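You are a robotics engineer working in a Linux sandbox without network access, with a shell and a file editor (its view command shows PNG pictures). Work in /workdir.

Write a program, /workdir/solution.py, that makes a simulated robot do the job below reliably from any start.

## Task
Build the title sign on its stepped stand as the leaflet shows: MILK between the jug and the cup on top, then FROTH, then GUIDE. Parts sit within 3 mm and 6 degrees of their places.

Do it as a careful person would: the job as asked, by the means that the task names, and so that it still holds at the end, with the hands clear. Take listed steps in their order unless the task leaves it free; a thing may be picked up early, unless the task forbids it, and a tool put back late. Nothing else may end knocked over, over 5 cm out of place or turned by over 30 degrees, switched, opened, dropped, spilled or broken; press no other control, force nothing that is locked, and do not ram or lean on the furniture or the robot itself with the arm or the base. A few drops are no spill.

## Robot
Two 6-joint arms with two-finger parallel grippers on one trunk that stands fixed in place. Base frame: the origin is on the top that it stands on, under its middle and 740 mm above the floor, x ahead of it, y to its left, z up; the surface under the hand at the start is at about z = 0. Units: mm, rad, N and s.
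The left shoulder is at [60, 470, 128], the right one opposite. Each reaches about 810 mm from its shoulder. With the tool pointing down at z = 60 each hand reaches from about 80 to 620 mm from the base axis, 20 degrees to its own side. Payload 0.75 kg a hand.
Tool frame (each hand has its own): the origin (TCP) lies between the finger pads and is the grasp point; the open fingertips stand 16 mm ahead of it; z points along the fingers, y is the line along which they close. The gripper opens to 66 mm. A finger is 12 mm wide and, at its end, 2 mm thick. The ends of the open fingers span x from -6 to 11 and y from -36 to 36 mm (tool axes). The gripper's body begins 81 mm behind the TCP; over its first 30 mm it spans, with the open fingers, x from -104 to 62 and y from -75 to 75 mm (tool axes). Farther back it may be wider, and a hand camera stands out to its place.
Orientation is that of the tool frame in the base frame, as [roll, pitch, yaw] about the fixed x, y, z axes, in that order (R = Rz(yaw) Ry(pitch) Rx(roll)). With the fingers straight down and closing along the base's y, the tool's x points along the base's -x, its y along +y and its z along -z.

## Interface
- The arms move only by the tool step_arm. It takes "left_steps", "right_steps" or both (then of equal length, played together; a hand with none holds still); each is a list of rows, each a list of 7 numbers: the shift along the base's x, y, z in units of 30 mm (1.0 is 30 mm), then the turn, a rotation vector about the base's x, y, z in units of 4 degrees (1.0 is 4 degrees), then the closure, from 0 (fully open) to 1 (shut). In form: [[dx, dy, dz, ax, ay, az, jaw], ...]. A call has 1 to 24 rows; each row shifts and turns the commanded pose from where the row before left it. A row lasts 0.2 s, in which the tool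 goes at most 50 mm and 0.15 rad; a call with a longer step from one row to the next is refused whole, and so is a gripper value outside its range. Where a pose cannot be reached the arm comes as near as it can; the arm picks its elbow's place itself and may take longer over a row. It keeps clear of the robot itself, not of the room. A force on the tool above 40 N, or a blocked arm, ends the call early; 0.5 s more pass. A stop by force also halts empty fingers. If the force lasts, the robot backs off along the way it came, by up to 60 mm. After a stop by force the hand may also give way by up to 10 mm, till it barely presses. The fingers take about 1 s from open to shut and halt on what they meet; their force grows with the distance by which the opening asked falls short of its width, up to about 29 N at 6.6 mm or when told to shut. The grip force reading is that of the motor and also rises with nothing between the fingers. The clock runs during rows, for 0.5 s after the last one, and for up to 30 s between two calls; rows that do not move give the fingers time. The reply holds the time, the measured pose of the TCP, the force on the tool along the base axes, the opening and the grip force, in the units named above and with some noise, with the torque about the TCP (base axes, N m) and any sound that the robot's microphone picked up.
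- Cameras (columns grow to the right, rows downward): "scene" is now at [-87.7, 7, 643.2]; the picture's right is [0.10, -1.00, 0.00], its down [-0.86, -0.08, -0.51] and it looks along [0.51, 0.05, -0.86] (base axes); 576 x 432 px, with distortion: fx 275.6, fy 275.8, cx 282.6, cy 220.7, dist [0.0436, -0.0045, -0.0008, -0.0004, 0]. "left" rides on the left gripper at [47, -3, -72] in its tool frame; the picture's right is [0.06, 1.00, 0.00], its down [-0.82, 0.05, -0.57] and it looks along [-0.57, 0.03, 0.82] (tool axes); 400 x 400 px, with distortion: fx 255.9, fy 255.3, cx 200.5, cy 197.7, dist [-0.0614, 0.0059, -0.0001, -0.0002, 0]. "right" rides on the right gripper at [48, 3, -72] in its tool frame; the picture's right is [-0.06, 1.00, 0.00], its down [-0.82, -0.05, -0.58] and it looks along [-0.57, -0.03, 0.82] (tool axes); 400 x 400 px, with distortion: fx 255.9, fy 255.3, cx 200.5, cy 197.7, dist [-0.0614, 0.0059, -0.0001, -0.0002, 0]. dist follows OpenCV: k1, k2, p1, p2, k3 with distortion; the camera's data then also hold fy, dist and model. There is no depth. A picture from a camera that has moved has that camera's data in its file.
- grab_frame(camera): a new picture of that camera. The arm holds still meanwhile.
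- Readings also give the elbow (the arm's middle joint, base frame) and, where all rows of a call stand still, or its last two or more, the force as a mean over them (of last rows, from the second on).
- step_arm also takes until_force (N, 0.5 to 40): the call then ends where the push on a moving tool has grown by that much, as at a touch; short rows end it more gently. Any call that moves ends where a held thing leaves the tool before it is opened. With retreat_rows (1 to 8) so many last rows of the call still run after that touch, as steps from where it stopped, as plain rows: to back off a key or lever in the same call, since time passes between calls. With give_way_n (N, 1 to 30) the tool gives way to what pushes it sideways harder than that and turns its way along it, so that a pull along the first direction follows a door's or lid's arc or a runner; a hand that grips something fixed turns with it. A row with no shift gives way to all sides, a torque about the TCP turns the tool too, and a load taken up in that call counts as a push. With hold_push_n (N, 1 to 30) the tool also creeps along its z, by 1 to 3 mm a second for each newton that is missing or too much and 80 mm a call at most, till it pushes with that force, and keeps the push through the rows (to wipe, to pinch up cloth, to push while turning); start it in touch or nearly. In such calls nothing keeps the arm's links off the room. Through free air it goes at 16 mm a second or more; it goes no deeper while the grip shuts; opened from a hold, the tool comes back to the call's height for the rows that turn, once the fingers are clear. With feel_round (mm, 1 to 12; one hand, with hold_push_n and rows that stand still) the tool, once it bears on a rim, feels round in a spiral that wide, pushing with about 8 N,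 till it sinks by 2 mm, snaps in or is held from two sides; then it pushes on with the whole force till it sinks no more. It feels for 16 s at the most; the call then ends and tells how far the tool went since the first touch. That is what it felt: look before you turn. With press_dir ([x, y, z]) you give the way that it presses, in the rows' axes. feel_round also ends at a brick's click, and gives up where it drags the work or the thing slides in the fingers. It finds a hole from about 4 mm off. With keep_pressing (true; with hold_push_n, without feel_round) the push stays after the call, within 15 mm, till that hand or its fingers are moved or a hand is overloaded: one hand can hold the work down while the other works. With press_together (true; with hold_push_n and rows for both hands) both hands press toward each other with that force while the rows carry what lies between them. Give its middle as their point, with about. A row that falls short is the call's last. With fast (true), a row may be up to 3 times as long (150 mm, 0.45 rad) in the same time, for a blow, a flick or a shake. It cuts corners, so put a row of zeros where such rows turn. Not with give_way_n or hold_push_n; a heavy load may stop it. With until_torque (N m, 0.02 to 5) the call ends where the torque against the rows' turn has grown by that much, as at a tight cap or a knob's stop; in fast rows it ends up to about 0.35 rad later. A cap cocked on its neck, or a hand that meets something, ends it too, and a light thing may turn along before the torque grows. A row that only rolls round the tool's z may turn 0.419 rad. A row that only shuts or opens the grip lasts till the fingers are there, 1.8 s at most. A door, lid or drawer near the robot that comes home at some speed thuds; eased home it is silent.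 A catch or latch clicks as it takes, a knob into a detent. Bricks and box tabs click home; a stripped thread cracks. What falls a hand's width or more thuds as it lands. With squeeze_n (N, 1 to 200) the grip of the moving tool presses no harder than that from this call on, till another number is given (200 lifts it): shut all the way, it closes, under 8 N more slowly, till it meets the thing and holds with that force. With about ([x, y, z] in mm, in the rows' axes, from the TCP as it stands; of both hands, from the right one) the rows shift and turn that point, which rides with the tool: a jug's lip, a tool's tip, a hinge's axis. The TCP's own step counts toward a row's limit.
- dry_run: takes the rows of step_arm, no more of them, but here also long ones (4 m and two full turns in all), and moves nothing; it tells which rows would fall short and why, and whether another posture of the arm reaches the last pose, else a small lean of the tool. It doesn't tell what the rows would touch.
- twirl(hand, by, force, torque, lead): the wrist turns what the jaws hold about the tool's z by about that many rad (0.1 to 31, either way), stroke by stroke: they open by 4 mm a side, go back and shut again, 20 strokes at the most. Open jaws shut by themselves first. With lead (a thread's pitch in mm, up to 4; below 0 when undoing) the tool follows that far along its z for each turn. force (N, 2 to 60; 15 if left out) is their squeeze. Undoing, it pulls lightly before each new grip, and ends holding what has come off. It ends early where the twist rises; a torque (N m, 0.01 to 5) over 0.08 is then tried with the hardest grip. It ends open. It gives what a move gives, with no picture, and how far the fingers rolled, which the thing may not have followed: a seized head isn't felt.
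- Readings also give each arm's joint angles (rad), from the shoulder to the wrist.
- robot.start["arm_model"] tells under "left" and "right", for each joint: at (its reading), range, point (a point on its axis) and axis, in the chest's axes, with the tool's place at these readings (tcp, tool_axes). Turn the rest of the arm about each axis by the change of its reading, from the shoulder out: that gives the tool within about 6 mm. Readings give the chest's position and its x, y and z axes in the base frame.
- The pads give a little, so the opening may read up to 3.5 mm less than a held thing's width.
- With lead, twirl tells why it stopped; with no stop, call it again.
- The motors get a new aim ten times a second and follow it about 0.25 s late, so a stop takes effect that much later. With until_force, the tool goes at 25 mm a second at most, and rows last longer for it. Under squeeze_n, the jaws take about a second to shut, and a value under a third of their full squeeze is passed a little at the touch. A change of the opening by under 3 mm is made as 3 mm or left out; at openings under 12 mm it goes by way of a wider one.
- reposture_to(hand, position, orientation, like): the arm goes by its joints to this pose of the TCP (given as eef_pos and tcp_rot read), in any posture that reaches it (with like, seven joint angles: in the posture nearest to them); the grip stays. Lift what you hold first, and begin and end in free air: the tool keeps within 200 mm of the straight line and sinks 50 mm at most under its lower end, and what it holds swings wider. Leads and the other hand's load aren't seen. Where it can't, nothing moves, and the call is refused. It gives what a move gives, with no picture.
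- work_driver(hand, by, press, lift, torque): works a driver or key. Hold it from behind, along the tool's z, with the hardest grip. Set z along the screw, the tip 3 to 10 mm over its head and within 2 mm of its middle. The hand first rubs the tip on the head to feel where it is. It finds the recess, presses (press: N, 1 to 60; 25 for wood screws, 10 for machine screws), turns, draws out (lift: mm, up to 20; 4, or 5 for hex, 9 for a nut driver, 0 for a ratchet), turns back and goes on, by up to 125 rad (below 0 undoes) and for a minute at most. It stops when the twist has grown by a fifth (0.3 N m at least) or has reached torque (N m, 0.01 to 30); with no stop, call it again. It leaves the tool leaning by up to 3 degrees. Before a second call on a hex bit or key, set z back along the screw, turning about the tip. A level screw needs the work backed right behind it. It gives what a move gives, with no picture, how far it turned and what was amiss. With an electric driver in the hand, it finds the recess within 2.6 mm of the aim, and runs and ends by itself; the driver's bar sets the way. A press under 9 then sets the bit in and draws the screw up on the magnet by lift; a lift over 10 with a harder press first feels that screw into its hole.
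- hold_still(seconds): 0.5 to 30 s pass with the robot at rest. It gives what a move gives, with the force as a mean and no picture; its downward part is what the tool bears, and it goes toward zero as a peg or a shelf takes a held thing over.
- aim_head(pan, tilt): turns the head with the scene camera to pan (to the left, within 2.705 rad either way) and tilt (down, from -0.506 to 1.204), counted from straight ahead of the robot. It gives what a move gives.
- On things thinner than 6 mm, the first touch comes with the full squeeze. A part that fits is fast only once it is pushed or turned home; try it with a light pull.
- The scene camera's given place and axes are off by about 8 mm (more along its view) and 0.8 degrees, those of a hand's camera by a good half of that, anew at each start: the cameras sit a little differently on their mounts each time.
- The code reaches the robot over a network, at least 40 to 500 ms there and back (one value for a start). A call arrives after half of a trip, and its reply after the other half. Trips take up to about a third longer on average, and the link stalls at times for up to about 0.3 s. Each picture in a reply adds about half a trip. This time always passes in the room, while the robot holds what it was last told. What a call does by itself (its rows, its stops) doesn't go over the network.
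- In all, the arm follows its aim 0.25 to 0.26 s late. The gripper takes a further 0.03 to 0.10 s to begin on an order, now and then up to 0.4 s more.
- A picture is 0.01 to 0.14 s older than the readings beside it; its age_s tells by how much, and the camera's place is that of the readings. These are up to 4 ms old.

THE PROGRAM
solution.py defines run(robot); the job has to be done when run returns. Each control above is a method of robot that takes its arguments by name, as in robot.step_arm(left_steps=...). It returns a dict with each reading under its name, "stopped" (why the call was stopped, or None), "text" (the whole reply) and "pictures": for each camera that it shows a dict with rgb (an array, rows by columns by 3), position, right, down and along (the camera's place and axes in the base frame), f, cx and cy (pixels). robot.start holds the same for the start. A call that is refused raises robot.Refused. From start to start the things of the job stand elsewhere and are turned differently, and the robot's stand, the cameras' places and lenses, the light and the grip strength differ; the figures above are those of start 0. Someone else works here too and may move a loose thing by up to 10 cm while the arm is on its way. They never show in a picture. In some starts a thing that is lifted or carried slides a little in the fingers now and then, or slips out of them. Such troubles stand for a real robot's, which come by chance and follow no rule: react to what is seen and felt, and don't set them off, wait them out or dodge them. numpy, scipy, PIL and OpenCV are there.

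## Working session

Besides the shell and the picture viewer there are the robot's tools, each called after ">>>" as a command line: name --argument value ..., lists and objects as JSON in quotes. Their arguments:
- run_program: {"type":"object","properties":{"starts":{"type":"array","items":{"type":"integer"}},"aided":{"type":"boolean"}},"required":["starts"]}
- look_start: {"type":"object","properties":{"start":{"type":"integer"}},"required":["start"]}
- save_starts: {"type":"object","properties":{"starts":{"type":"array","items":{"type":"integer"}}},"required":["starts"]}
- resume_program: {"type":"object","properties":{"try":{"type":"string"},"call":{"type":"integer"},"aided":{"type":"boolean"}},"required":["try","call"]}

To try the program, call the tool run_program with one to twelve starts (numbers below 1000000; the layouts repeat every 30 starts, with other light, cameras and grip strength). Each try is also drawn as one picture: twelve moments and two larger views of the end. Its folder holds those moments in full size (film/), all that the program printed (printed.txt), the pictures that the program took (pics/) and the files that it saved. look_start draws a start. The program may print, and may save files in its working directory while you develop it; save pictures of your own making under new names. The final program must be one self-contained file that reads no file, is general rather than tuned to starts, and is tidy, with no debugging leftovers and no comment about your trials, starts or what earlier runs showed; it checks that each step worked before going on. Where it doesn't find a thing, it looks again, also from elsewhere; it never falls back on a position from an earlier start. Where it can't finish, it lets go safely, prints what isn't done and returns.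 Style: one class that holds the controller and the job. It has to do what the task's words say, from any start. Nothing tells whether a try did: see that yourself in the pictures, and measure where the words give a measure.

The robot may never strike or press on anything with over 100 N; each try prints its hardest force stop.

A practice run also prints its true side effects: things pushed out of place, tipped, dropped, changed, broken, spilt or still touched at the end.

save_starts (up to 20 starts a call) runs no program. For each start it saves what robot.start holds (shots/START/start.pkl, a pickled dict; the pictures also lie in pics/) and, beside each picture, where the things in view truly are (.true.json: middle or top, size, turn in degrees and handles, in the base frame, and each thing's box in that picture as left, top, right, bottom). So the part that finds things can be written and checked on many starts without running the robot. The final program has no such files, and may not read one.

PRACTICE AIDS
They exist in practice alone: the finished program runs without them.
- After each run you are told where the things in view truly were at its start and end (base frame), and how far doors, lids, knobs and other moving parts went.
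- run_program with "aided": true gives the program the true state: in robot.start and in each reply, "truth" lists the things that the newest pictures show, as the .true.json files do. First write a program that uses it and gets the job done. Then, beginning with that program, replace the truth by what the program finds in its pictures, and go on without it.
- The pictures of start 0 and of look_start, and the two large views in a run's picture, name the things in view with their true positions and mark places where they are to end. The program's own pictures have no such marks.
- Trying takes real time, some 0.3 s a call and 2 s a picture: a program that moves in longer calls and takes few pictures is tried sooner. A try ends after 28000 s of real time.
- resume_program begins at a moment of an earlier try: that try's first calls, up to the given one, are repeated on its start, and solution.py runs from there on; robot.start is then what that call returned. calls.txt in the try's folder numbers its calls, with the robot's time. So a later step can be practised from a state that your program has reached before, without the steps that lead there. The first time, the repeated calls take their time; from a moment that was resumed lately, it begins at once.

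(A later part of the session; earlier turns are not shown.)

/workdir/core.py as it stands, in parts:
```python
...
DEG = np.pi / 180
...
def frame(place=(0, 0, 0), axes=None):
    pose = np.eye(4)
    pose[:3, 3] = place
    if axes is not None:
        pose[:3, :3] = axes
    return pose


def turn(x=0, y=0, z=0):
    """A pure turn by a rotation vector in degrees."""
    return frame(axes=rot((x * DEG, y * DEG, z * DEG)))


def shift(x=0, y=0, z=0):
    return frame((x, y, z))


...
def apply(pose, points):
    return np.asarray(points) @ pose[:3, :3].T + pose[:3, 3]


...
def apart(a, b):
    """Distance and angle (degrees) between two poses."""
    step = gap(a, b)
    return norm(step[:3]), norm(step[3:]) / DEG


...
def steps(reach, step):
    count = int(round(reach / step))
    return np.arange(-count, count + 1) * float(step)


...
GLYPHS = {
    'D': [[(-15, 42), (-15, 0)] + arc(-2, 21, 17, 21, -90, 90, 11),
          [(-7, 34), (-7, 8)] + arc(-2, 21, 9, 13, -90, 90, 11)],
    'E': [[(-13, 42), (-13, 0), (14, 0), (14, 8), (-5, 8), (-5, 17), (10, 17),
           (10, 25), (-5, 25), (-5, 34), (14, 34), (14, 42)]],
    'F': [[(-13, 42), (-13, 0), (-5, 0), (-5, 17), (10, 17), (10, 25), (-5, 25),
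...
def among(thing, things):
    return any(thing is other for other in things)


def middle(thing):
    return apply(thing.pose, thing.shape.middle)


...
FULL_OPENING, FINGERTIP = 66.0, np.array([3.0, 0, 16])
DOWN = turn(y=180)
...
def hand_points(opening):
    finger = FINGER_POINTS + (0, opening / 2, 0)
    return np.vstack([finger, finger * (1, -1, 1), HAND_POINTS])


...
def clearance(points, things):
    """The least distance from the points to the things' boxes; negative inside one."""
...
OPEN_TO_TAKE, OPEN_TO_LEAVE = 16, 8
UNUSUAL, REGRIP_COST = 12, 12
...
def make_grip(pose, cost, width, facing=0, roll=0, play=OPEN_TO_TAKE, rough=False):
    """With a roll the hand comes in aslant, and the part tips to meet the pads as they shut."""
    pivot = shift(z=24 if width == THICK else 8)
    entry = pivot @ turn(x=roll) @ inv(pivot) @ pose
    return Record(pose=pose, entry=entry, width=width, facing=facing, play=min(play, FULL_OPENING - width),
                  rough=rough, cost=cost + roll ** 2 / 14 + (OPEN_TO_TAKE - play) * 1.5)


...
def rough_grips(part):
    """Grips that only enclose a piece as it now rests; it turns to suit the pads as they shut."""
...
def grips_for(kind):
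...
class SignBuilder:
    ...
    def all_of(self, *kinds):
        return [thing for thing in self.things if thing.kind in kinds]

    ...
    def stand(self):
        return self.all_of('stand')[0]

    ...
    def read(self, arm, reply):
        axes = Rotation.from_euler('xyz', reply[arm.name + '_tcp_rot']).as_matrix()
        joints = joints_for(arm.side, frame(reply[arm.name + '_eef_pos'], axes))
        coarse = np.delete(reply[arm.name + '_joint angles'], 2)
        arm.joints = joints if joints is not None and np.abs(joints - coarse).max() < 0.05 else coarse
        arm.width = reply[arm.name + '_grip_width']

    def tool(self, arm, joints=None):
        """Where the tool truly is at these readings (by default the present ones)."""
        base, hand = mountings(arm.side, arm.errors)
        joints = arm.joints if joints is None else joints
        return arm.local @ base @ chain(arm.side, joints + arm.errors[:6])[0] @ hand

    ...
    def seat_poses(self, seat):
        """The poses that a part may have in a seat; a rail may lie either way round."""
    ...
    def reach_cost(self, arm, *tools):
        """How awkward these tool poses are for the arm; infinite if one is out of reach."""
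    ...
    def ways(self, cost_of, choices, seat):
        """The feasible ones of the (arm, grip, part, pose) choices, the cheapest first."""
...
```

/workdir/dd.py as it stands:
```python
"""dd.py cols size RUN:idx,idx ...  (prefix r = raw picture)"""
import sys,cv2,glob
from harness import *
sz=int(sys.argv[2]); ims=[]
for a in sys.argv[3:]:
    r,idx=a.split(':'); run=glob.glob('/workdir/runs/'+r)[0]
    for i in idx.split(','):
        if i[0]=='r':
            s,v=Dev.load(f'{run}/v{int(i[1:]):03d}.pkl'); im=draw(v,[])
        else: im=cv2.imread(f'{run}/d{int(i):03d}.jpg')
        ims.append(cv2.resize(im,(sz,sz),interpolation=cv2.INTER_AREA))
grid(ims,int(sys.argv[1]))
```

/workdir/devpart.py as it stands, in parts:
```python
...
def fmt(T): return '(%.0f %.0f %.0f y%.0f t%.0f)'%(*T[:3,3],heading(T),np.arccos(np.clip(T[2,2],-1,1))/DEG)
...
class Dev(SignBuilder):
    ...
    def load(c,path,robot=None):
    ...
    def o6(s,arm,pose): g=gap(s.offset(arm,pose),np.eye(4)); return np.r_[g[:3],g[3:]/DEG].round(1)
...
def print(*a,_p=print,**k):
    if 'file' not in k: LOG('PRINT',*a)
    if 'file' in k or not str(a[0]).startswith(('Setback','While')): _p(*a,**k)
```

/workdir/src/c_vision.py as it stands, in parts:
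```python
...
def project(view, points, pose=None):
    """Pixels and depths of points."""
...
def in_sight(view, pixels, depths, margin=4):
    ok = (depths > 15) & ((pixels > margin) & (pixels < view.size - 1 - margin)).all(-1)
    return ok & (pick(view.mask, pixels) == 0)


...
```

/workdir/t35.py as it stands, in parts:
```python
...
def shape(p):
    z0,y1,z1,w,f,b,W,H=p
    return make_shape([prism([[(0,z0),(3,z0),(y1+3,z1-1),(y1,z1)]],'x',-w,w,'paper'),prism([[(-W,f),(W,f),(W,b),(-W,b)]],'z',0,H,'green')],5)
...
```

View /workdir/tmp/a.png

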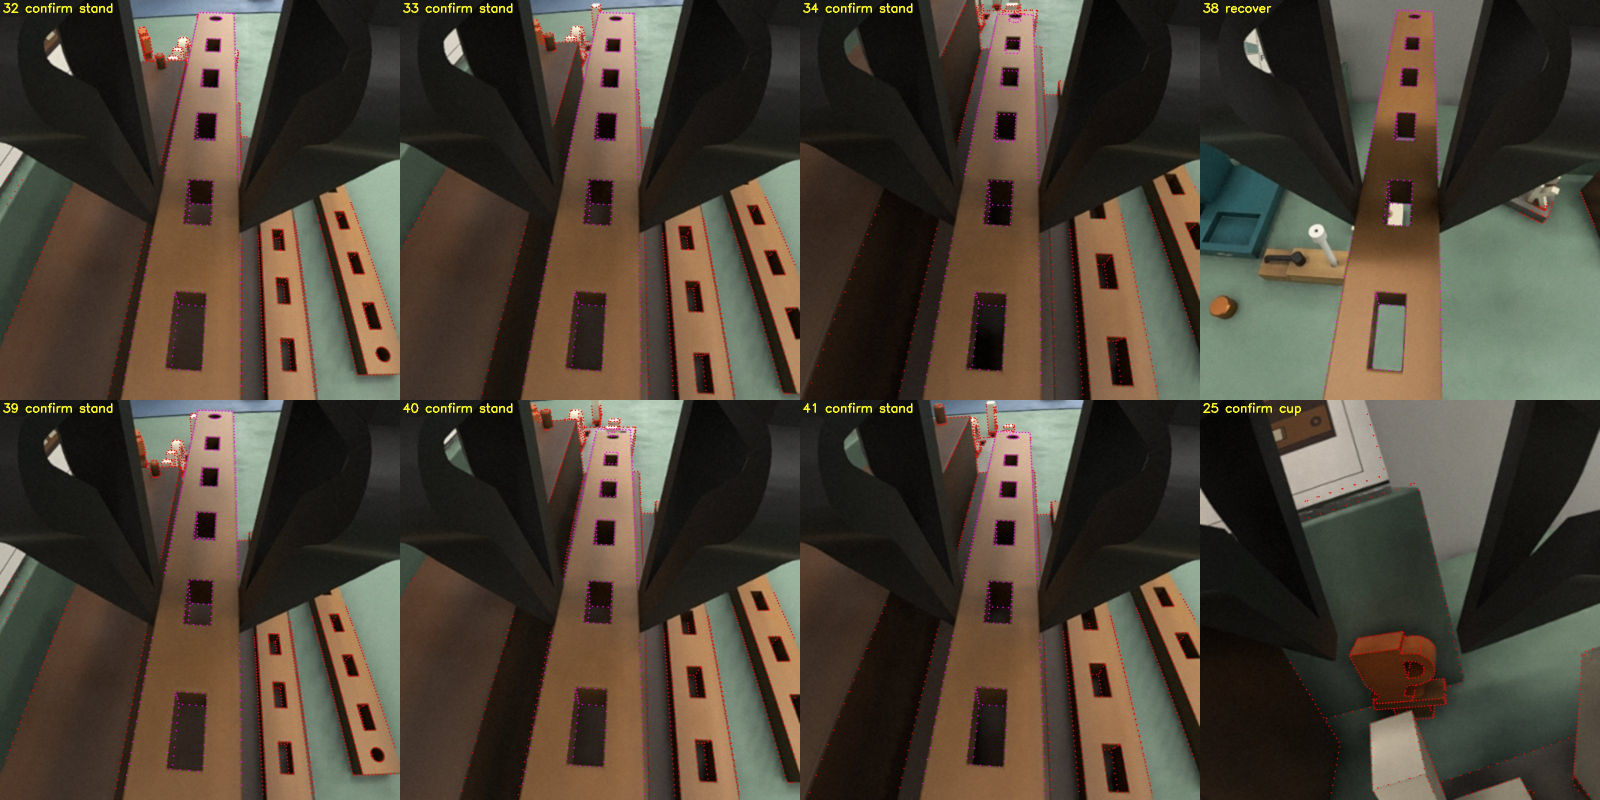

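```bash
cd /workdir; cat > t69.py <<'E'
from harness import *
for i in (32,33,34,35,39,40,41):
    s,v=Dev.load('runs/029_start153/v%03d.pkl'%i); a=s.arms[0]
    G=min(s.seat_poses((1,None)),key=lambda p:apart(p,s.tool(a)@a.hold)[1])
    print(i,'off',s.o6(a,G),'joints',a.joints,'cmd-j',(a.command-a.joints)*1e3,'aim-j',(a.aim-a.joints)*1e3,'trim',a.trim*1e3)
    pts=apply(s.tool(a),hand_points(a.width)); print('    ',[(t.kind,round(clearance(pts,[t]),1)) for t in s.things+s.obstacles if clearance(pts,[t])<30])
E
python t69.py
```

```text
32 off [-6.1  2.2 71.1  4.   0.2  0.2] joints [ 0.93  0.66  0.85 -0.05  1.56 -0.6 ] cmd-j [  7.66  13.27 -59.36  -0.98  25.87   1.23] aim-j [  9.16  19.37 -43.7    1.94  22.86   3.63] trim [  9.16  19.37 -43.7    1.94  22.86   3.63]
     []
33 off [ 4.2  0.6 47.3  4.5 -0.6 -0.4] joints [ 0.94  0.68  0.89 -0.05  1.49 -0.6 ] cmd-j [  7.   -21.94  -2.39  -0.32  -6.89  11.73] aim-j [ -3.66  -4.18  43.36   0.69 -26.15   5.7 ] trim [ 8.5  15.19 -0.34  1.94 -3.29  9.33]
     [('stand', np.float64(14.9))]
34 off [ 1.3  0.1 12.   3.7  0.7 -0.1] joints [ 0.94  0.7   0.97 -0.06  1.41 -0.59] cmd-j [  4.8  -11.01  11.4    0.67 -12.73   8.68] aim-j [ -2.19 -20.1   13.78   1.72  -5.84  -3.04] trim [ 6.3  15.19 13.44  3.66 -9.13  6.28]
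     [('stand', np.float64(4.5))]
35 off [-467.7 -126.6  223.6   -0.4   -0.1   89.7] joints [ 0.01 -0.6   1.86  0.    1.85  0.03] cmd-j [  8.01 -14.     8.16  -0.3   -3.86  14.74] aim-j [ 9.51 -1.   10.08 -2.8  -7.05 12.34] trim [ 9.51 -1.   10.08 -2.8  -7.05 12.34]
     []
39 off [-2.  -0.4 76.1  3.9  0.3 -0.2] joints [ 0.94  0.69  0.78 -0.06  1.62 -0.62] cmd-j [ -0.24  -5.12   4.99   3.68 -10.91   3.71] aim-j [  1.26   1.     7.02   1.65 -13.96   6.11] trim [  1.26   1.     7.02   1.65 -13.96   6.11]
     []
40 off [ 0.7  0.2 34.8  4.  -0.2  0.1] joints [ 0.94  0.68  0.93 -0.06  1.47 -0.6 ] cmd-j [  2.85 -37.3    2.71   2.08 -12.09   6.24] aim-j [ 0.09 -1.12 -2.27 -1.57  5.43 -2.27] trim [ 1.35 -0.12  4.75  1.65 -8.53  3.84]
     [('stand', np.float64(11.7))]
41 off [ 1.5 -1.6 18.3  4.   0.1  0.1] joints [ 0.93  0.63  1.07 -0.02  1.32 -0.62] cmd-j [ -4.79 -37.61   1.14   5.84  -9.9   -5.19] aim-j [-4.64 -0.77 -1.55  1.82  2.44 -6.63] trim [-3.29 -0.89  3.2   3.47 -6.09 -2.79]
     [('stand', np.float64(9.0))]
```

```bash
cd /workdir; grep -c "noplan" runs/02[1289]_*/log.txt | grep -v ":0"; grep "noplan" runs/02[1289]_*/log.txt | sort | uniq -c; python - <<'E'
from harness import *
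s,v=Dev.load('runs/029_start153/v009.pkl')
best=None
import glob
for d in ('029_start153','029_start164','029_start160'):
  for f in sorted(glob.glob('runs/%s/v0*.pkl'%d)+glob.glob('runs/%s/v1[7-9]*.pkl'%d)):
    s,v=Dev.load(f); L=s.all_of('leaflet')
    if not L or v.arm is None: continue
    u,w=np.meshgrid(np.linspace(-210,210,30),np.linspace(1,0,20)); P=apply(L[0].pose,np.stack([u,151*w,106+260*w],-1).reshape(-1,3))
    px,dp=project(v,P); ok=in_sight(v,px,dp)
    if best is None or ok.mean()>best[0]: best=(ok.mean(),f)
print(best)
s,v=Dev.load('runs/029_start153/v009.pkl'); L=s.all_of('leaflet')[0]
u,w=np.meshgrid(np.linspace(-210,210,1100),np.linspace(1,0,780)); P=apply(L.pose,np.stack([u,151*w,106+260*w],-1))
px=project(v,P)[0].astype(np.float32); cv2.imwrite('tmp/a.png',cv2.remap(v.rgb[:,:,::-1].copy(),px[...,0],px[...,1],cv2.INTER_CUBIC))
E
```

```text
runs/022_start20/log.txt:3
runs/022_start29/log.txt:1
runs/022_start5/log.txt:1
runs/022_start53/log.txt:2
runs/028_start121/log.txt:4
runs/028_start131/log.txt:2
runs/029_start151/log.txt:2
runs/029_start155/log.txt:1
      3 runs/022_start20/log.txt:PRINT Setback: noplan L
      1 runs/022_start29/log.txt:PRINT Setback: noplan rail5
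      1 runs/022_start5/log.txt:PRINT Setback: noplan R
      2 runs/022_start53/log.txt:PRINT Setback: noplan rail5
      4 runs/028_start121/log.txt:PRINT Setback: noplan cup
      2 runs/028_start131/log.txt:PRINT Setback: noplan cup
      2 runs/029_start151/log.txt:PRINT Setback: noplan cup
      1 runs/029_start155/log.txt:PRINT Setback: noplan R
(np.float64(0.8016666666666666), 'runs/029_start153/v193.pkl')
```

View /workdir/tmp/a.png

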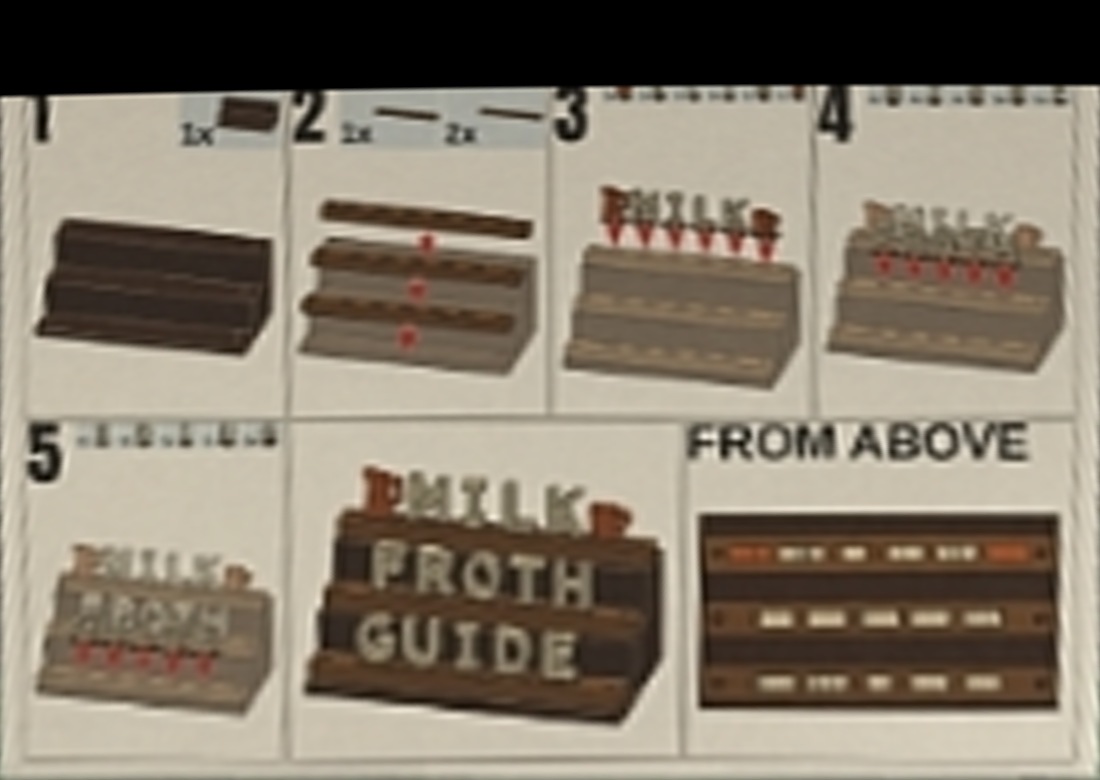

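```bash
cd /workdir; for r in 029_start151 029_start155 028_start131; do echo == $r; grep -n "PLAN\|PRINT\|take \(cup\|R\)\|+ \(cup\|R\)" runs/$r/log.txt | grep -i "cup\| R \|noplan\|(2, [0-4])\|(0, [0-5])" | cut -c1-140; done
```

```text
== 029_start151
44:     + cup (513 -279 11 y-103 t0)
51:     + R (416 -507 11 y-136 t0)
56:PRINT Setback: the cup cannot be reached
60:     take cup right (513 -279 11 y-102 t0) w37 cost 45.5 ROUGH
71:PRINT Setback: the cup cannot be reached
156:PLAN c147 t301 (0, 2) I left spot (215 0 11 y0 t0) cost 18.6 f1 lean 0 at [ 0.  0. 27.] cpu 1.7
173:PLAN c168 t342 (0, 2) I right final cost 4.1 f1 lean 30 at [-2.  0. 27.] cpu 0.8
196:PLAN c194 t389 (0, 3) L right final cost 4.7 f1 lean 20 at [-10.   0.  27.] cpu 0.5
223:PLAN c217 t423 (0, 1) M right final cost 2.8 f1 lean 38 at [ 8.  0. 27.] cpu 0.6
252:PLAN c242 t467 (0, 4) K right final cost 5.6 f1 lean 38 at [-4.  0. 27.] cpu 0.8
279:PLAN c270 t508 (0, 0) jug right final cost 6.8 f1 lean 38 at [-6.  0. 27.] cpu 0.6
307:PRINT Setback: noplan cup
336:PLAN c323 t600 (1, 1) R right final cost 74.4 f1 lean 10 at [ 8.  0. 27.] cpu 2.1
337:     take R right (416 -507 11 y-135 t0) w12 cost 1.8 
460:PLAN c447 t809 (2, 2) I left final cost 6.5 f-1 lean 30 at [ 2.  0. 36.] cpu 0.6
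488:PLAN c474 t855 (2, 1) U right final cost 2.6 f1 lean 10 at [10.  0. 27.] cpu 0.8
515:PLAN c499 t898 (2, 3) D left final cost 14.2 f-1 lean 38 at [-6.  0. 36.] cpu 0.8
542:PLAN c527 t944 (2, 0) G left final cost 3.4 f-1 lean 10 at [-10.   0.  27.] cpu 0.9
570:PLAN c551 t983 (2, 4) E left spot (215 0 11 y0 t0) cost 15.7 f-1 lean 10 at [-8.  0. 24.] cpu 1.7
588:PLAN c568 t1010 (2, 4) E right final cost 1.8 f-1 lean 10 at [-8.  0. 24.] cpu 0.8
623:PRINT Setback: noplan cup
624:     take cup right (513 -279 11 y-103 t0) w37 cost 45.6 ROUGH
646:     + cup (213 2 11 y1 t0)
651:PLAN c652 t1182 (0, 5) cup right final cost 0.2 f-1 lean 0 at [-4.  0. 15.] cpu 0.7
652:     take cup right (212 2 11 y1 t0) w12 cost 0.2 
== 029_start155
43:     + cup (348 -319 11 y-67 t0)
50:     + R (462 -504 17 y78 t95)
168:PLAN c162 t354 (0, 2) I left spot (215 0 11 y0 t0) cost 17.5 f1 lean 0 at [ 0.  0. 27.] cpu 1.7
185:PLAN c180 t394 (0, 2) I right final cost 3.0 f1 lean 20 at [-2.  0. 27.] cpu 0.9
208:PLAN c206 t443 (0, 3) L right final cost 4.3 f1 lean 10 at [-10.   0.  27.] cpu 0.6
236:PLAN c230 t482 (0, 1) M right final cost 2.0 f1 lean 30 at [ 8.  0. 27.] cpu 0.6
263:PLAN c254 t520 (0, 4) K left spot (215 0 11 y0 t0) cost 15.9 f-1 lean 0 at [-10.   0.  24.] cpu 1.8
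281:PLAN c273 t557 (0, 4) K right final cost 2.0 f-1 lean 0 at [-10.   0.  24.] cpu 0.7
308:PLAN c300 t605 (0, 0) jug right final cost 11.0 f1 lean 30 at [-12.   0.  27.] cpu 0.6
335:PLAN c326 t652 (0, 5) cup right final cost 0.2 f-1 lean 0 at [-4.  0. 15.] cpu 0.7
336:     take cup right (348 -319 11 y-66 t0) w12 cost 0.2 
390:PRINT Setback: noplan R
391:     take R right (462 -504 17 y76 t95) w57 cost 17.8 
418:     + R (215 -1 17 y80 t96)
423:PLAN c421 t846 (1, 1) R right spot (215 0 11 y30 t0) cost 40.6 f-1 lean 62 at [-6.  0. 24.] cpu 2.0
424:     take R right (215 -1 17 y80 t96) w12 cost 23.7 
440:PLAN c439 t880 (1, 1) R right final cost 1.8 f1 lean 10 at [ 8.  0. 27.] cpu 0.7
441:     take R right (214 2 11 y31 t0) w12 cost 1.8 
564:PLAN c566 t1114 (2, 2) I left final cost 5.8 f-1 lean 30 at [ 2.  0. 36.] cpu 0.5
592:PLAN c591 t1162 (2, 1) U right final cost 2.6 f1 lean 10 at [10.  0. 27.] cpu 0.9
619:PLAN c618 t1208 (2, 3) D left final cost 11.4 f-1 lean 30 at [-8.  0. 27.] cpu 0.8
646:PLAN c645 t1258 (2, 0) G left final cost 3.2 f-1 lean 10 at [-10.   0.  27.] cpu 0.8
673:PLAN c671 t1300 (2, 4) E left spot (215 0 11 y0 t0) cost 16.2 f-1 lean 10 at [-8.  0. 24.] cpu 1.5
691:PLAN c688 t1329 (2, 4) E right final cost 2.4 f-1 lean 0 at [-8.  0. 24.] cpu 0.8
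== 028_start131
37:     + cup (450 -260 7 y77 t90)
51:     + R (414 -346 11 y106 t0)
143:PLAN c268 t408 (0, 2) I left final cost 4.1 f-1 lean 30 at [ 2.  0. 27.] cpu 0.9
167:PLAN c289 t455 (0, 3) L right final cost 4.9 f1 lean 20 at [-10.   0.  27.] cpu 0.5
194:PLAN c317 t510 (0, 1) M right final cost 2.8 f1 lean 38 at [ 8.  0. 27.] cpu 0.6
230:PLAN c354 t591 (0, 4) K left final cost 9.1 f-1 lean 38 at [-6.  0. 24.] cpu 0.6
257:PLAN c379 t643 (0, 0) jug right final cost 8.4 f1 lean 38 at [-6.  0. 27.] cpu 0.6
284:PRINT Setback: noplan cup
313:PLAN c428 t745 (1, 1) R right final cost 2.4 f1 lean 10 at [ 8.  0. 27.] cpu 0.7
314:     take R right (414 -345 11 y106 t0) w12 cost 1.8 
422:PLAN c530 t952 (2, 2) I left final cost 2.6 f-1 lean 10 at [ 0.  0. 27.] cpu 0.6
449:PLAN c553 t996 (2, 1) U right final cost 2.6 f1 lean 10 at [10.  0. 27.] cpu 0.9
476:PLAN c576 t1045 (2, 3) D left final cost 3.4 f-1 lean 20 at [-10.   0.  27.] cpu 0.9
505:PLAN c605 t1112 (2, 0) G left final cost 3.5 f-1 lean 20 at [-10.   0.  24.] cpu 0.8
533:PLAN c628 t1161 (2, 4) E left final cost 4.8 f-1 lean 30 at [-6.  0. 33.] cpu 0.8
567:PRINT Setback: noplan cup
568:     take cup right (450 -260 7 y77 t90) w33 cost 39.0 ROUGH
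591:     + cup (216 -1 6 y88 t90)
596:PLAN c712 t1357 (0, 5) cup left spot (215 0 6 y120 t90) cost 64.3 f0 lean 90 at [0. 2. 2.] cpu 13.1
597:     take cup left (216 -1 6 y88 t90) w34 cost 12.0 
614:PLAN c729 t1401 (0, 5) cup left spot (215 0 11 y-120 t0) cost 34.6 f0 lean 45 at [0. 1. 0.] cpu 9.8
615:     take cup left (216 -0 6 y120 t90) w34 cost 12.0 
632:PLAN c747 t1450 (0, 5) cup right final cost 0.6 f1 lean 0 at [ 0.  0. 15.] cpu 0.7
633:     take cup right (216 -1 11 y-120 t0) w12 cost 0.6 
```

```bash
cd /workdir
cp -r src tmp/src_029
cat > t70.py <<'E'
from harness import *
import re,time,types
for d,kind in (('029_start151','cup'),('029_start155','R'),('028_start131','cup'),('022_start20','L'),('022_start5','R')):
    L=open('runs/%s/log.txt'%d).read().split('\n'); i=next(i for i,l in enumerate(L) if 'noplan '+kind in l)
    n=int(re.match(r'  view (\d+)',[l for l in L[:i] if l.startswith('  view')][-1]).group(1))+1
    s,=Dev.load('runs/%s/plan%03d.pkl'%(d,n),types.SimpleNamespace(dry_run=lambda **k:{'text':''})); s.__class__=SignBuilder
    part=[p for p in s.all_of(kind) if not among(p,s.placed.values())][0]; G=grips_for(kind)+rough_grips(part)
    def best():
        w=s.ways(s.resting_cost,product(s.arms,G,[part],[part.pose]),None); return len(w),[(round(x.cost,1),x.grip.rough) for x in w[:3]]
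    t0=time.time(); print(d,kind,fmt(part.pose),best(),'%.1fs'%(time.time()-t0))
    near=sorted([t for t in s.things if t is not part and t.kind in GLYPHS and not among(t,s.placed.values())],key=lambda t:norm(middle(t)-middle(part)))[:4]
    for t in near:
        s.things=[x for x in s.things if x is not t]; print('   without',t.kind,'%.0f'%norm(middle(t)-middle(part)),best())
E
python t70.py
```

```text
029_start151 cup (512 -279 11 y-103 t0) (2, [(np.float64(53.2), True), (np.float64(54.4), True)]) 6.8s
   without O 121 (2, [(np.float64(53.2), True), (np.float64(54.4), True)])
   without T 123 (2, [(np.float64(53.2), True), (np.float64(54.4), True)])
   without U 134 (2, [(np.float64(53.2), True), (np.float64(54.4), True)])
   without R 247 (2, [(np.float64(53.2), True), (np.float64(54.4), True)])
029_start155 R (462 -504 17 y76 t95) (1201, [(np.float64(104.8), False), (np.float64(105.6), False), (np.float64(116.8), False)]) 9.3s
   without U 177 (1211, [(np.float64(104.8), False), (np.float64(105.6), False), (np.float64(116.8), False)])
   without T 220 (1211, [(np.float64(104.8), False), (np.float64(105.6), False), (np.float64(116.8), False)])
   without G 680 (1211, [(np.float64(104.8), False), (np.float64(105.6), False), (np.float64(116.8), False)])
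   without F 725 (1211, [(np.float64(104.8), False), (np.float64(105.6), False), (np.float64(116.8), False)])
028_start131 cup (450 -260 7 y77 t90) (42, [(np.float64(39.9), True), (np.float64(39.9), True), (np.float64(40.4), True)]) 2.2s
   without R 94 (61, [(np.float64(39.9), True), (np.float64(39.9), True), (np.float64(40.4), True)])
   without O 123 (78, [(np.float64(39.8), True), (np.float64(39.9), True), (np.float64(40.4), True)])
   without T 133 (90, [(np.float64(39.8), True), (np.float64(39.9), True), (np.float64(40.4), True)])
   without U 141 (100, [(np.float64(39.4), True), (np.float64(39.8), True), (np.float64(40.0), True)])
022_start20 L (245 -71 6 y31 t90) (66, [(np.float64(42.7), True), (np.float64(42.7), True), (np.float64(43.4), True)]) 2.7s
022_start5 R (466 -501 18 y73 t95) (1214, [(np.float64(105.7), False), (np.float64(107.6), False), (np.float64(117.6), False)]) 6.7s
   without U 178 (1225, [(np.float64(105.7), False), (np.float64(107.6), False), (np.float64(117.6), False)])
   without T 221 (1225, [(np.float64(105.7), False), (np.float64(107.6), False), (np.float64(117.6), False)])
   without G 681 (1225, [(np.float64(105.7), False), (np.float64(107.6), False), (np.float64(117.6), False)])
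   without F 726 (1225, [(np.float64(105.7), False), (np.float64(107.6), False), (np.float64(117.6), False)])
```

```bash
cd /workdir; grep -n -A24 "take cup right (513" runs/029_start151/log.txt | sed -n 26,52p | cut -c1-150; grep -n -A16 -m1 "take cup" runs/028_start121/log.txt | cut -c1-150; n=$(grep -A1 "take cup right (513" runs/029_start151/log.txt | tail -1 | awk '{print $2}'); python dd.py 4 400 029_start151:14,15,24,25,$n,$((n+1)),$((n+2)),$((n+3))
```

```text
--
624:     take cup right (513 -279 11 y-103 t0) w37 cost 45.6 ROUGH
625-  view 193 r take c616 t1113 sc 0.69 [ 0.1 -0.   0.2 -0.  -0.   0. ] low: stand 0.45/44
626-     confirm cup 0.68 -> 0.68 own 0.68
627-     settle [-0.1  1.3  0.8] 1
628-  view 194 r take c618 t1114 sc 0.68 [-0.  -0.1  0.3  0.1 -0.   0. ] low:
629-     confirm cup 0.66 -> 0.66 own 0.66
630-     settle [-0.3 -0.1  0.4] 1
631-     settle [ 0.3 -0.1  0.7] 1
632-     shut 35.8
633-  view 195 r take c623 t1120 sc 0.24 [ 0.  0.  0. -0.  0.  0.] low: stand 0.24/35
634-     settle [-0.1  1.6 -1.5] 1
635-     press1 [ 0. -0. 10.] -> [-2.2  0.9 11.   0.1  0.1  0.2]
636-     press1 [ 0. -0.  3.] -> [-2.   1.3  3.9  0.1 -0.   0.1]
637-     press1 [ 0. -0. -4.] -> [-2.4  2.7  0.5  0.6  0.4 -0.3]
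638-  view 198 h head_survey c636 t1147 sc 0.70 [ 0.3  0.2  0.4 -0.  -0.  -0. ] low:
639-  view 199 h head_survey c638 t1149 sc 0.71 [-0.2  0.1  0.4 -0.  -0.  -0. ] low:
640-  view 200 h head_survey c640 t1152 sc 0.71 [ 0.4  0.2  0.3 -0.  -0.   0. ] low:
641- inspect orange [213.   3.  25.] 2.5
642-  view 201 r inspect c643 t1161 sc 0.71 [-0.1  0.1 -0.1 -0.   0.  -0.1] low: rail5 0.49/77
643-     identify cup 39 0.67 (213 2 11 y1 t0); cup 3 0.41 (203 12 14 y-94 t54); cup 1 0.39 (202 -3 32 y-91 t151);
644-  view 202 r inspect c645 t1167 sc 0.43 [ 0.  0. -0.  0. -0.  0.] low:
645-     identify cup 56 0.68 (212 2 11 y1 t0); cup 1 0.40 (212 4 11 y7 t0); cup -14 0.25 (202 -2 32 y-49 t151);
646-     + cup (213 2 11 y1 t0)
647-  view 202 r map_piece c645 t1167 sc 0.68 [-0.  -0.1  0.1  0.  -0.  -0. ] low:
648-  view 203 h head_survey c648 t1177 sc 0.70 [ 0.1  0.1  0.3 -0.   0.  -0. ] low:
80:     take cup right (511 -280 11 y-103 t0) w38 cost 45.9 ROUGH
81-  view 29 r take c72 t198 sc 0.63 [-0.3 -0.6  0.2  0.  -0.  -0. ] low: stand 0.31/30
82-     confirm cup 0.57 -> 0.58 own 0.58
83-     settle [-0.9  0.3 -2.1] 1
84-  view 30 r take c74 t200 sc 0.56 [-0.2 -0.3  0.5 -0.  -0.  -0. ] low:
85-     confirm cup 0.52 -> 0.52 own 0.52
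86-     settle [-0.1 -0.8  0.3] 1
87-     settle [0.9 0.1 0.3] 1
88-     shut 35.8
89-  view 31 r take c79 t206 sc 0.28 [ 0.  0.  0.  0.  0. -0.] low: stand 0.28/27
90-  view 32 r set_down c96 t217 sc 0.92 [-0.5  0.2 -0.  -0.   0.  -0.1] low:
91-     settle [ 0.4  0.2 -0.2] 2
92-     press1 [-0.  0. 10.] -> [-1.6  0.8 11.  -0.   0.   0.3]
93-     press1 [-0.  0.  3.] -> [-1.8  0.4  4.5  0.  -0.1  0.5]
94-     press1 [-0.  0. -4.] -> [-2.3  2.7  1.9  0.4  0.4 -0.1]
95-  view 33 r release c105 t229 sc 0.92 [ 0.2 -0.1 -0.1  0.1  0.1  0.1] low:
96-PLAN c105 t229 (2, None) rail5 right final cost 0.0 f1 lean 0 at [0. 0. 5.] cpu 0.8
```

View /workdir/tmp/a.png

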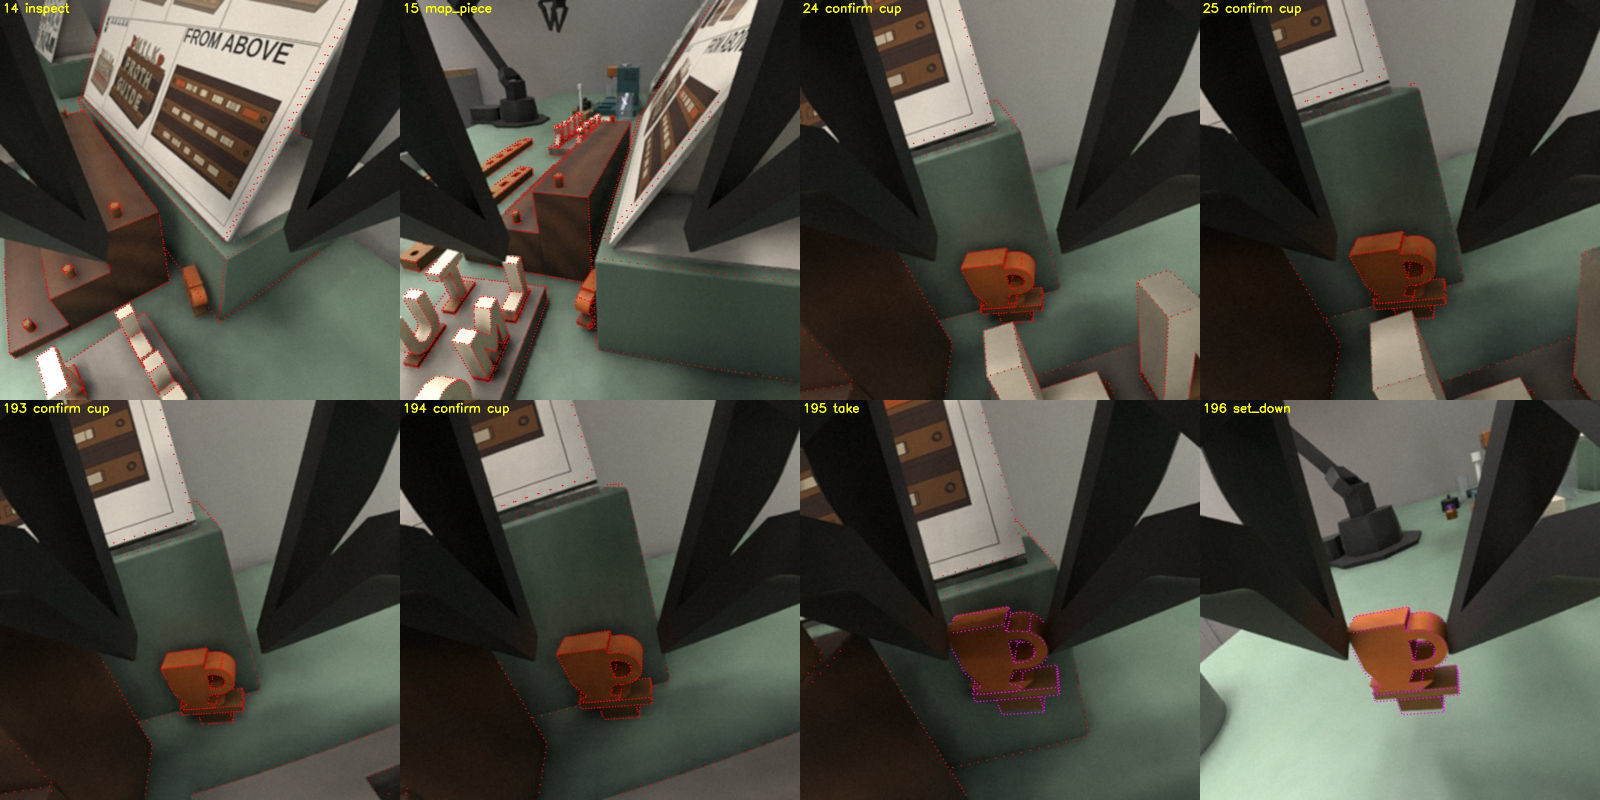

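```bash
cd /workdir; cat > t71.py <<'E'
from harness import *
import re,time,types
def fine(part,yaws,rolls,leans,depths):
    centre, grips = shift(z=part.shape.high[2] / 2), []
    for yaw, roll, lean in product(yaws,rolls,leans):
        axes = frame(axes=part.pose[:3, :3].T) @ turn(z=yaw) @ turn(x=roll) @ turn(y=lean) @ DOWN
        askew = (np.arccos(np.abs(axes[:3, 1]).clip(0, 1)) / DEG / (22, 36, 22)).min()
        for depth in depths if askew < 1 else ():
            pose = centre @ axes @ shift(z=depth) @ frame(-FINGERTIP)
            x, y, z = (apply(inv(pose), part.shape.points) - FINGERTIP).T
            between = y[(z < 2) & (np.abs(x) < 7 - 0.37 * z)]
            if z.min() < -8 and len(between) and np.ptp(between) < FULL_OPENING - OPEN_TO_LEAVE:
                grips.append(make_grip(pose @ shift(y=(between.min() + between.max()) / 2),
                                       2 * UNUSUAL + 10 * askew ** 2 - depth / 3, np.ptp(between),
                                       play=OPEN_TO_LEAVE, rough=True)); grips[-1].tag=(yaw,roll,lean,depth)
    return grips
for f in ('029_start151/v025','029_start151/v194'):
    s,v=Dev.load('runs/%s.pkl'%f,types.SimpleNamespace(dry_run=lambda **k:{'text':''})); s.__class__=SignBuilder
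    part=s.all_of('cup')[0]; print(f,fmt(part.pose),'leaflet',fmt(s.all_of('leaflet')[0].pose),'stand',fmt(s.stand.pose))
    for name,G in (('coarse',fine(part,range(0,360,10),steps(30,7.5),steps(50,10),(4,-5))),('fine',fine(part,range(0,360,5),steps(45,5),steps(60,5),(4,-1,-5,-9)))):
        t0=time.time(); w=s.ways(s.resting_cost,product(s.arms[1:],G,[part],[part.pose]),None); print(name,len(G),len(w),'%.0fs'%(time.time()-t0))
        for x in w[:8]:
            T=part.pose@x.grip.pose; P=apply(T,hand_points(x.grip.width+8))
            print('  %.1f'%x.cost,x.grip.tag,'reach %.1f'%s.reach_cost(x.arm,T),[(t.kind,round(float(clearance(P,[t])),1)) for t in s.things+s.obstacles if t is not part and clearance(P,[t])<12])
E
python t71.py
```

```text
029_start151/v025 (513 -279 11 y-103 t0) leaflet (527 -87 2 y-90 t0) stand (429 -96 -0 y-91 t0)
coarse 3212 0 4s
fine 44494 28 48s
  52.2 (355, np.float64(20.0), np.float64(-20.0), -9) reach 0.0 [('stand', 7.1), ('leaflet', 2.5), ('M', 3.1)]
  52.5 (5, np.float64(10.0), np.float64(-30.0), -9) reach 1.0 [('stand', 2.5), ('leaflet', 5.0), ('M', 3.9)]
  52.6 (185, np.float64(-10.0), np.float64(25.0), -9) reach 1.9 [('stand', 2.7), ('leaflet', 4.0), ('M', 7.6)]
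  53.1 (180, np.float64(-15.0), np.float64(25.0), -9) reach 1.8 [('stand', 3.6), ('leaflet', 5.9), ('L', 10.7), ('M', 2.3)]
  53.7 (5, np.float64(10.0), np.float64(-30.0), -5) reach 1.1 [('stand', 1.7), ('leaflet', 3.0), ('M', 3.2)]
  53.7 (355, np.float64(20.0), np.float64(-20.0), -5) reach 0.0 [('stand', 5.9), ('leaflet', 1.6), ('M', 2.2)]
  54.6 (185, np.float64(-10.0), np.float64(25.0), -5) reach 1.9 [('stand', 1.9), ('leaflet', 1.5), ('M', 5.7)]
  55.2 (185, np.float64(-10.0), np.float64(30.0), -9) reach 2.5 [('stand', 2.5), ('leaflet', 4.9), ('L', 10.9), ('M', 2.0)]
029_start151/v194 (512 -280 11 y-103 t0) leaflet (527 -87 1 y-90 t0) stand (429 -97 -1 y-91 t0)
coarse 3212 3 4s
  55.0 (180, np.float64(-15.0), np.float64(30.0), -5) reach 3.4 [('stand', 1.8), ('leaflet', 5.0), ('rail6', 3.8)]
  55.6 (0, np.float64(15.0), np.float64(-30.0), -5) reach 2.0 [('stand', 1.3), ('leaflet', 4.3), ('rail6', 4.0)]
  65.5 (180, np.float64(-15.0), np.float64(30.0), 4) reach 3.7 [('stand', -0.3), ('leaflet', 0.5), ('rail6', -0.7)]
fine 44490 53 48s
  50.1 (355, np.float64(20.0), np.float64(-25.0), -9) reach 0.4 [('stand', 5.2), ('leaflet', 4.3), ('rail6', 5.9)]
  50.3 (180, np.float64(-15.0), np.float64(25.0), -9) reach 1.8 [('stand', 3.8), ('leaflet', 6.1), ('rail6', 5.5)]
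  51.1 (0, np.float64(15.0), np.float64(-30.0), -9) reach 1.8 [('stand', 3.4), ('leaflet', 7.0), ('rail6', 5.1)]
  51.8 (355, np.float64(20.0), np.float64(-25.0), -5) reach 0.6 [('stand', 3.1), ('leaflet', 2.5), ('rail6', 4.9)]
  52.1 (355, np.float64(20.0), np.float64(-20.0), -9) reach 0.0 [('stand', 7.0), ('leaflet', 2.6), ('rail6', 7.9)]
  52.6 (5, np.float64(10.0), np.float64(-30.0), -9) reach 0.9 [('stand', 2.4), ('leaflet', 5.2), ('rail6', 3.8)]
  52.8 (180, np.float64(-15.0), np.float64(25.0), -5) reach 1.9 [('stand', 2.0), ('leaflet', 3.4), ('rail6', 4.7)]
  52.9 (185, np.float64(-10.0), np.float64(25.0), -9) reach 1.9 [('stand', 2.6), ('leaflet', 4.2), ('rail6', 3.5)]
```

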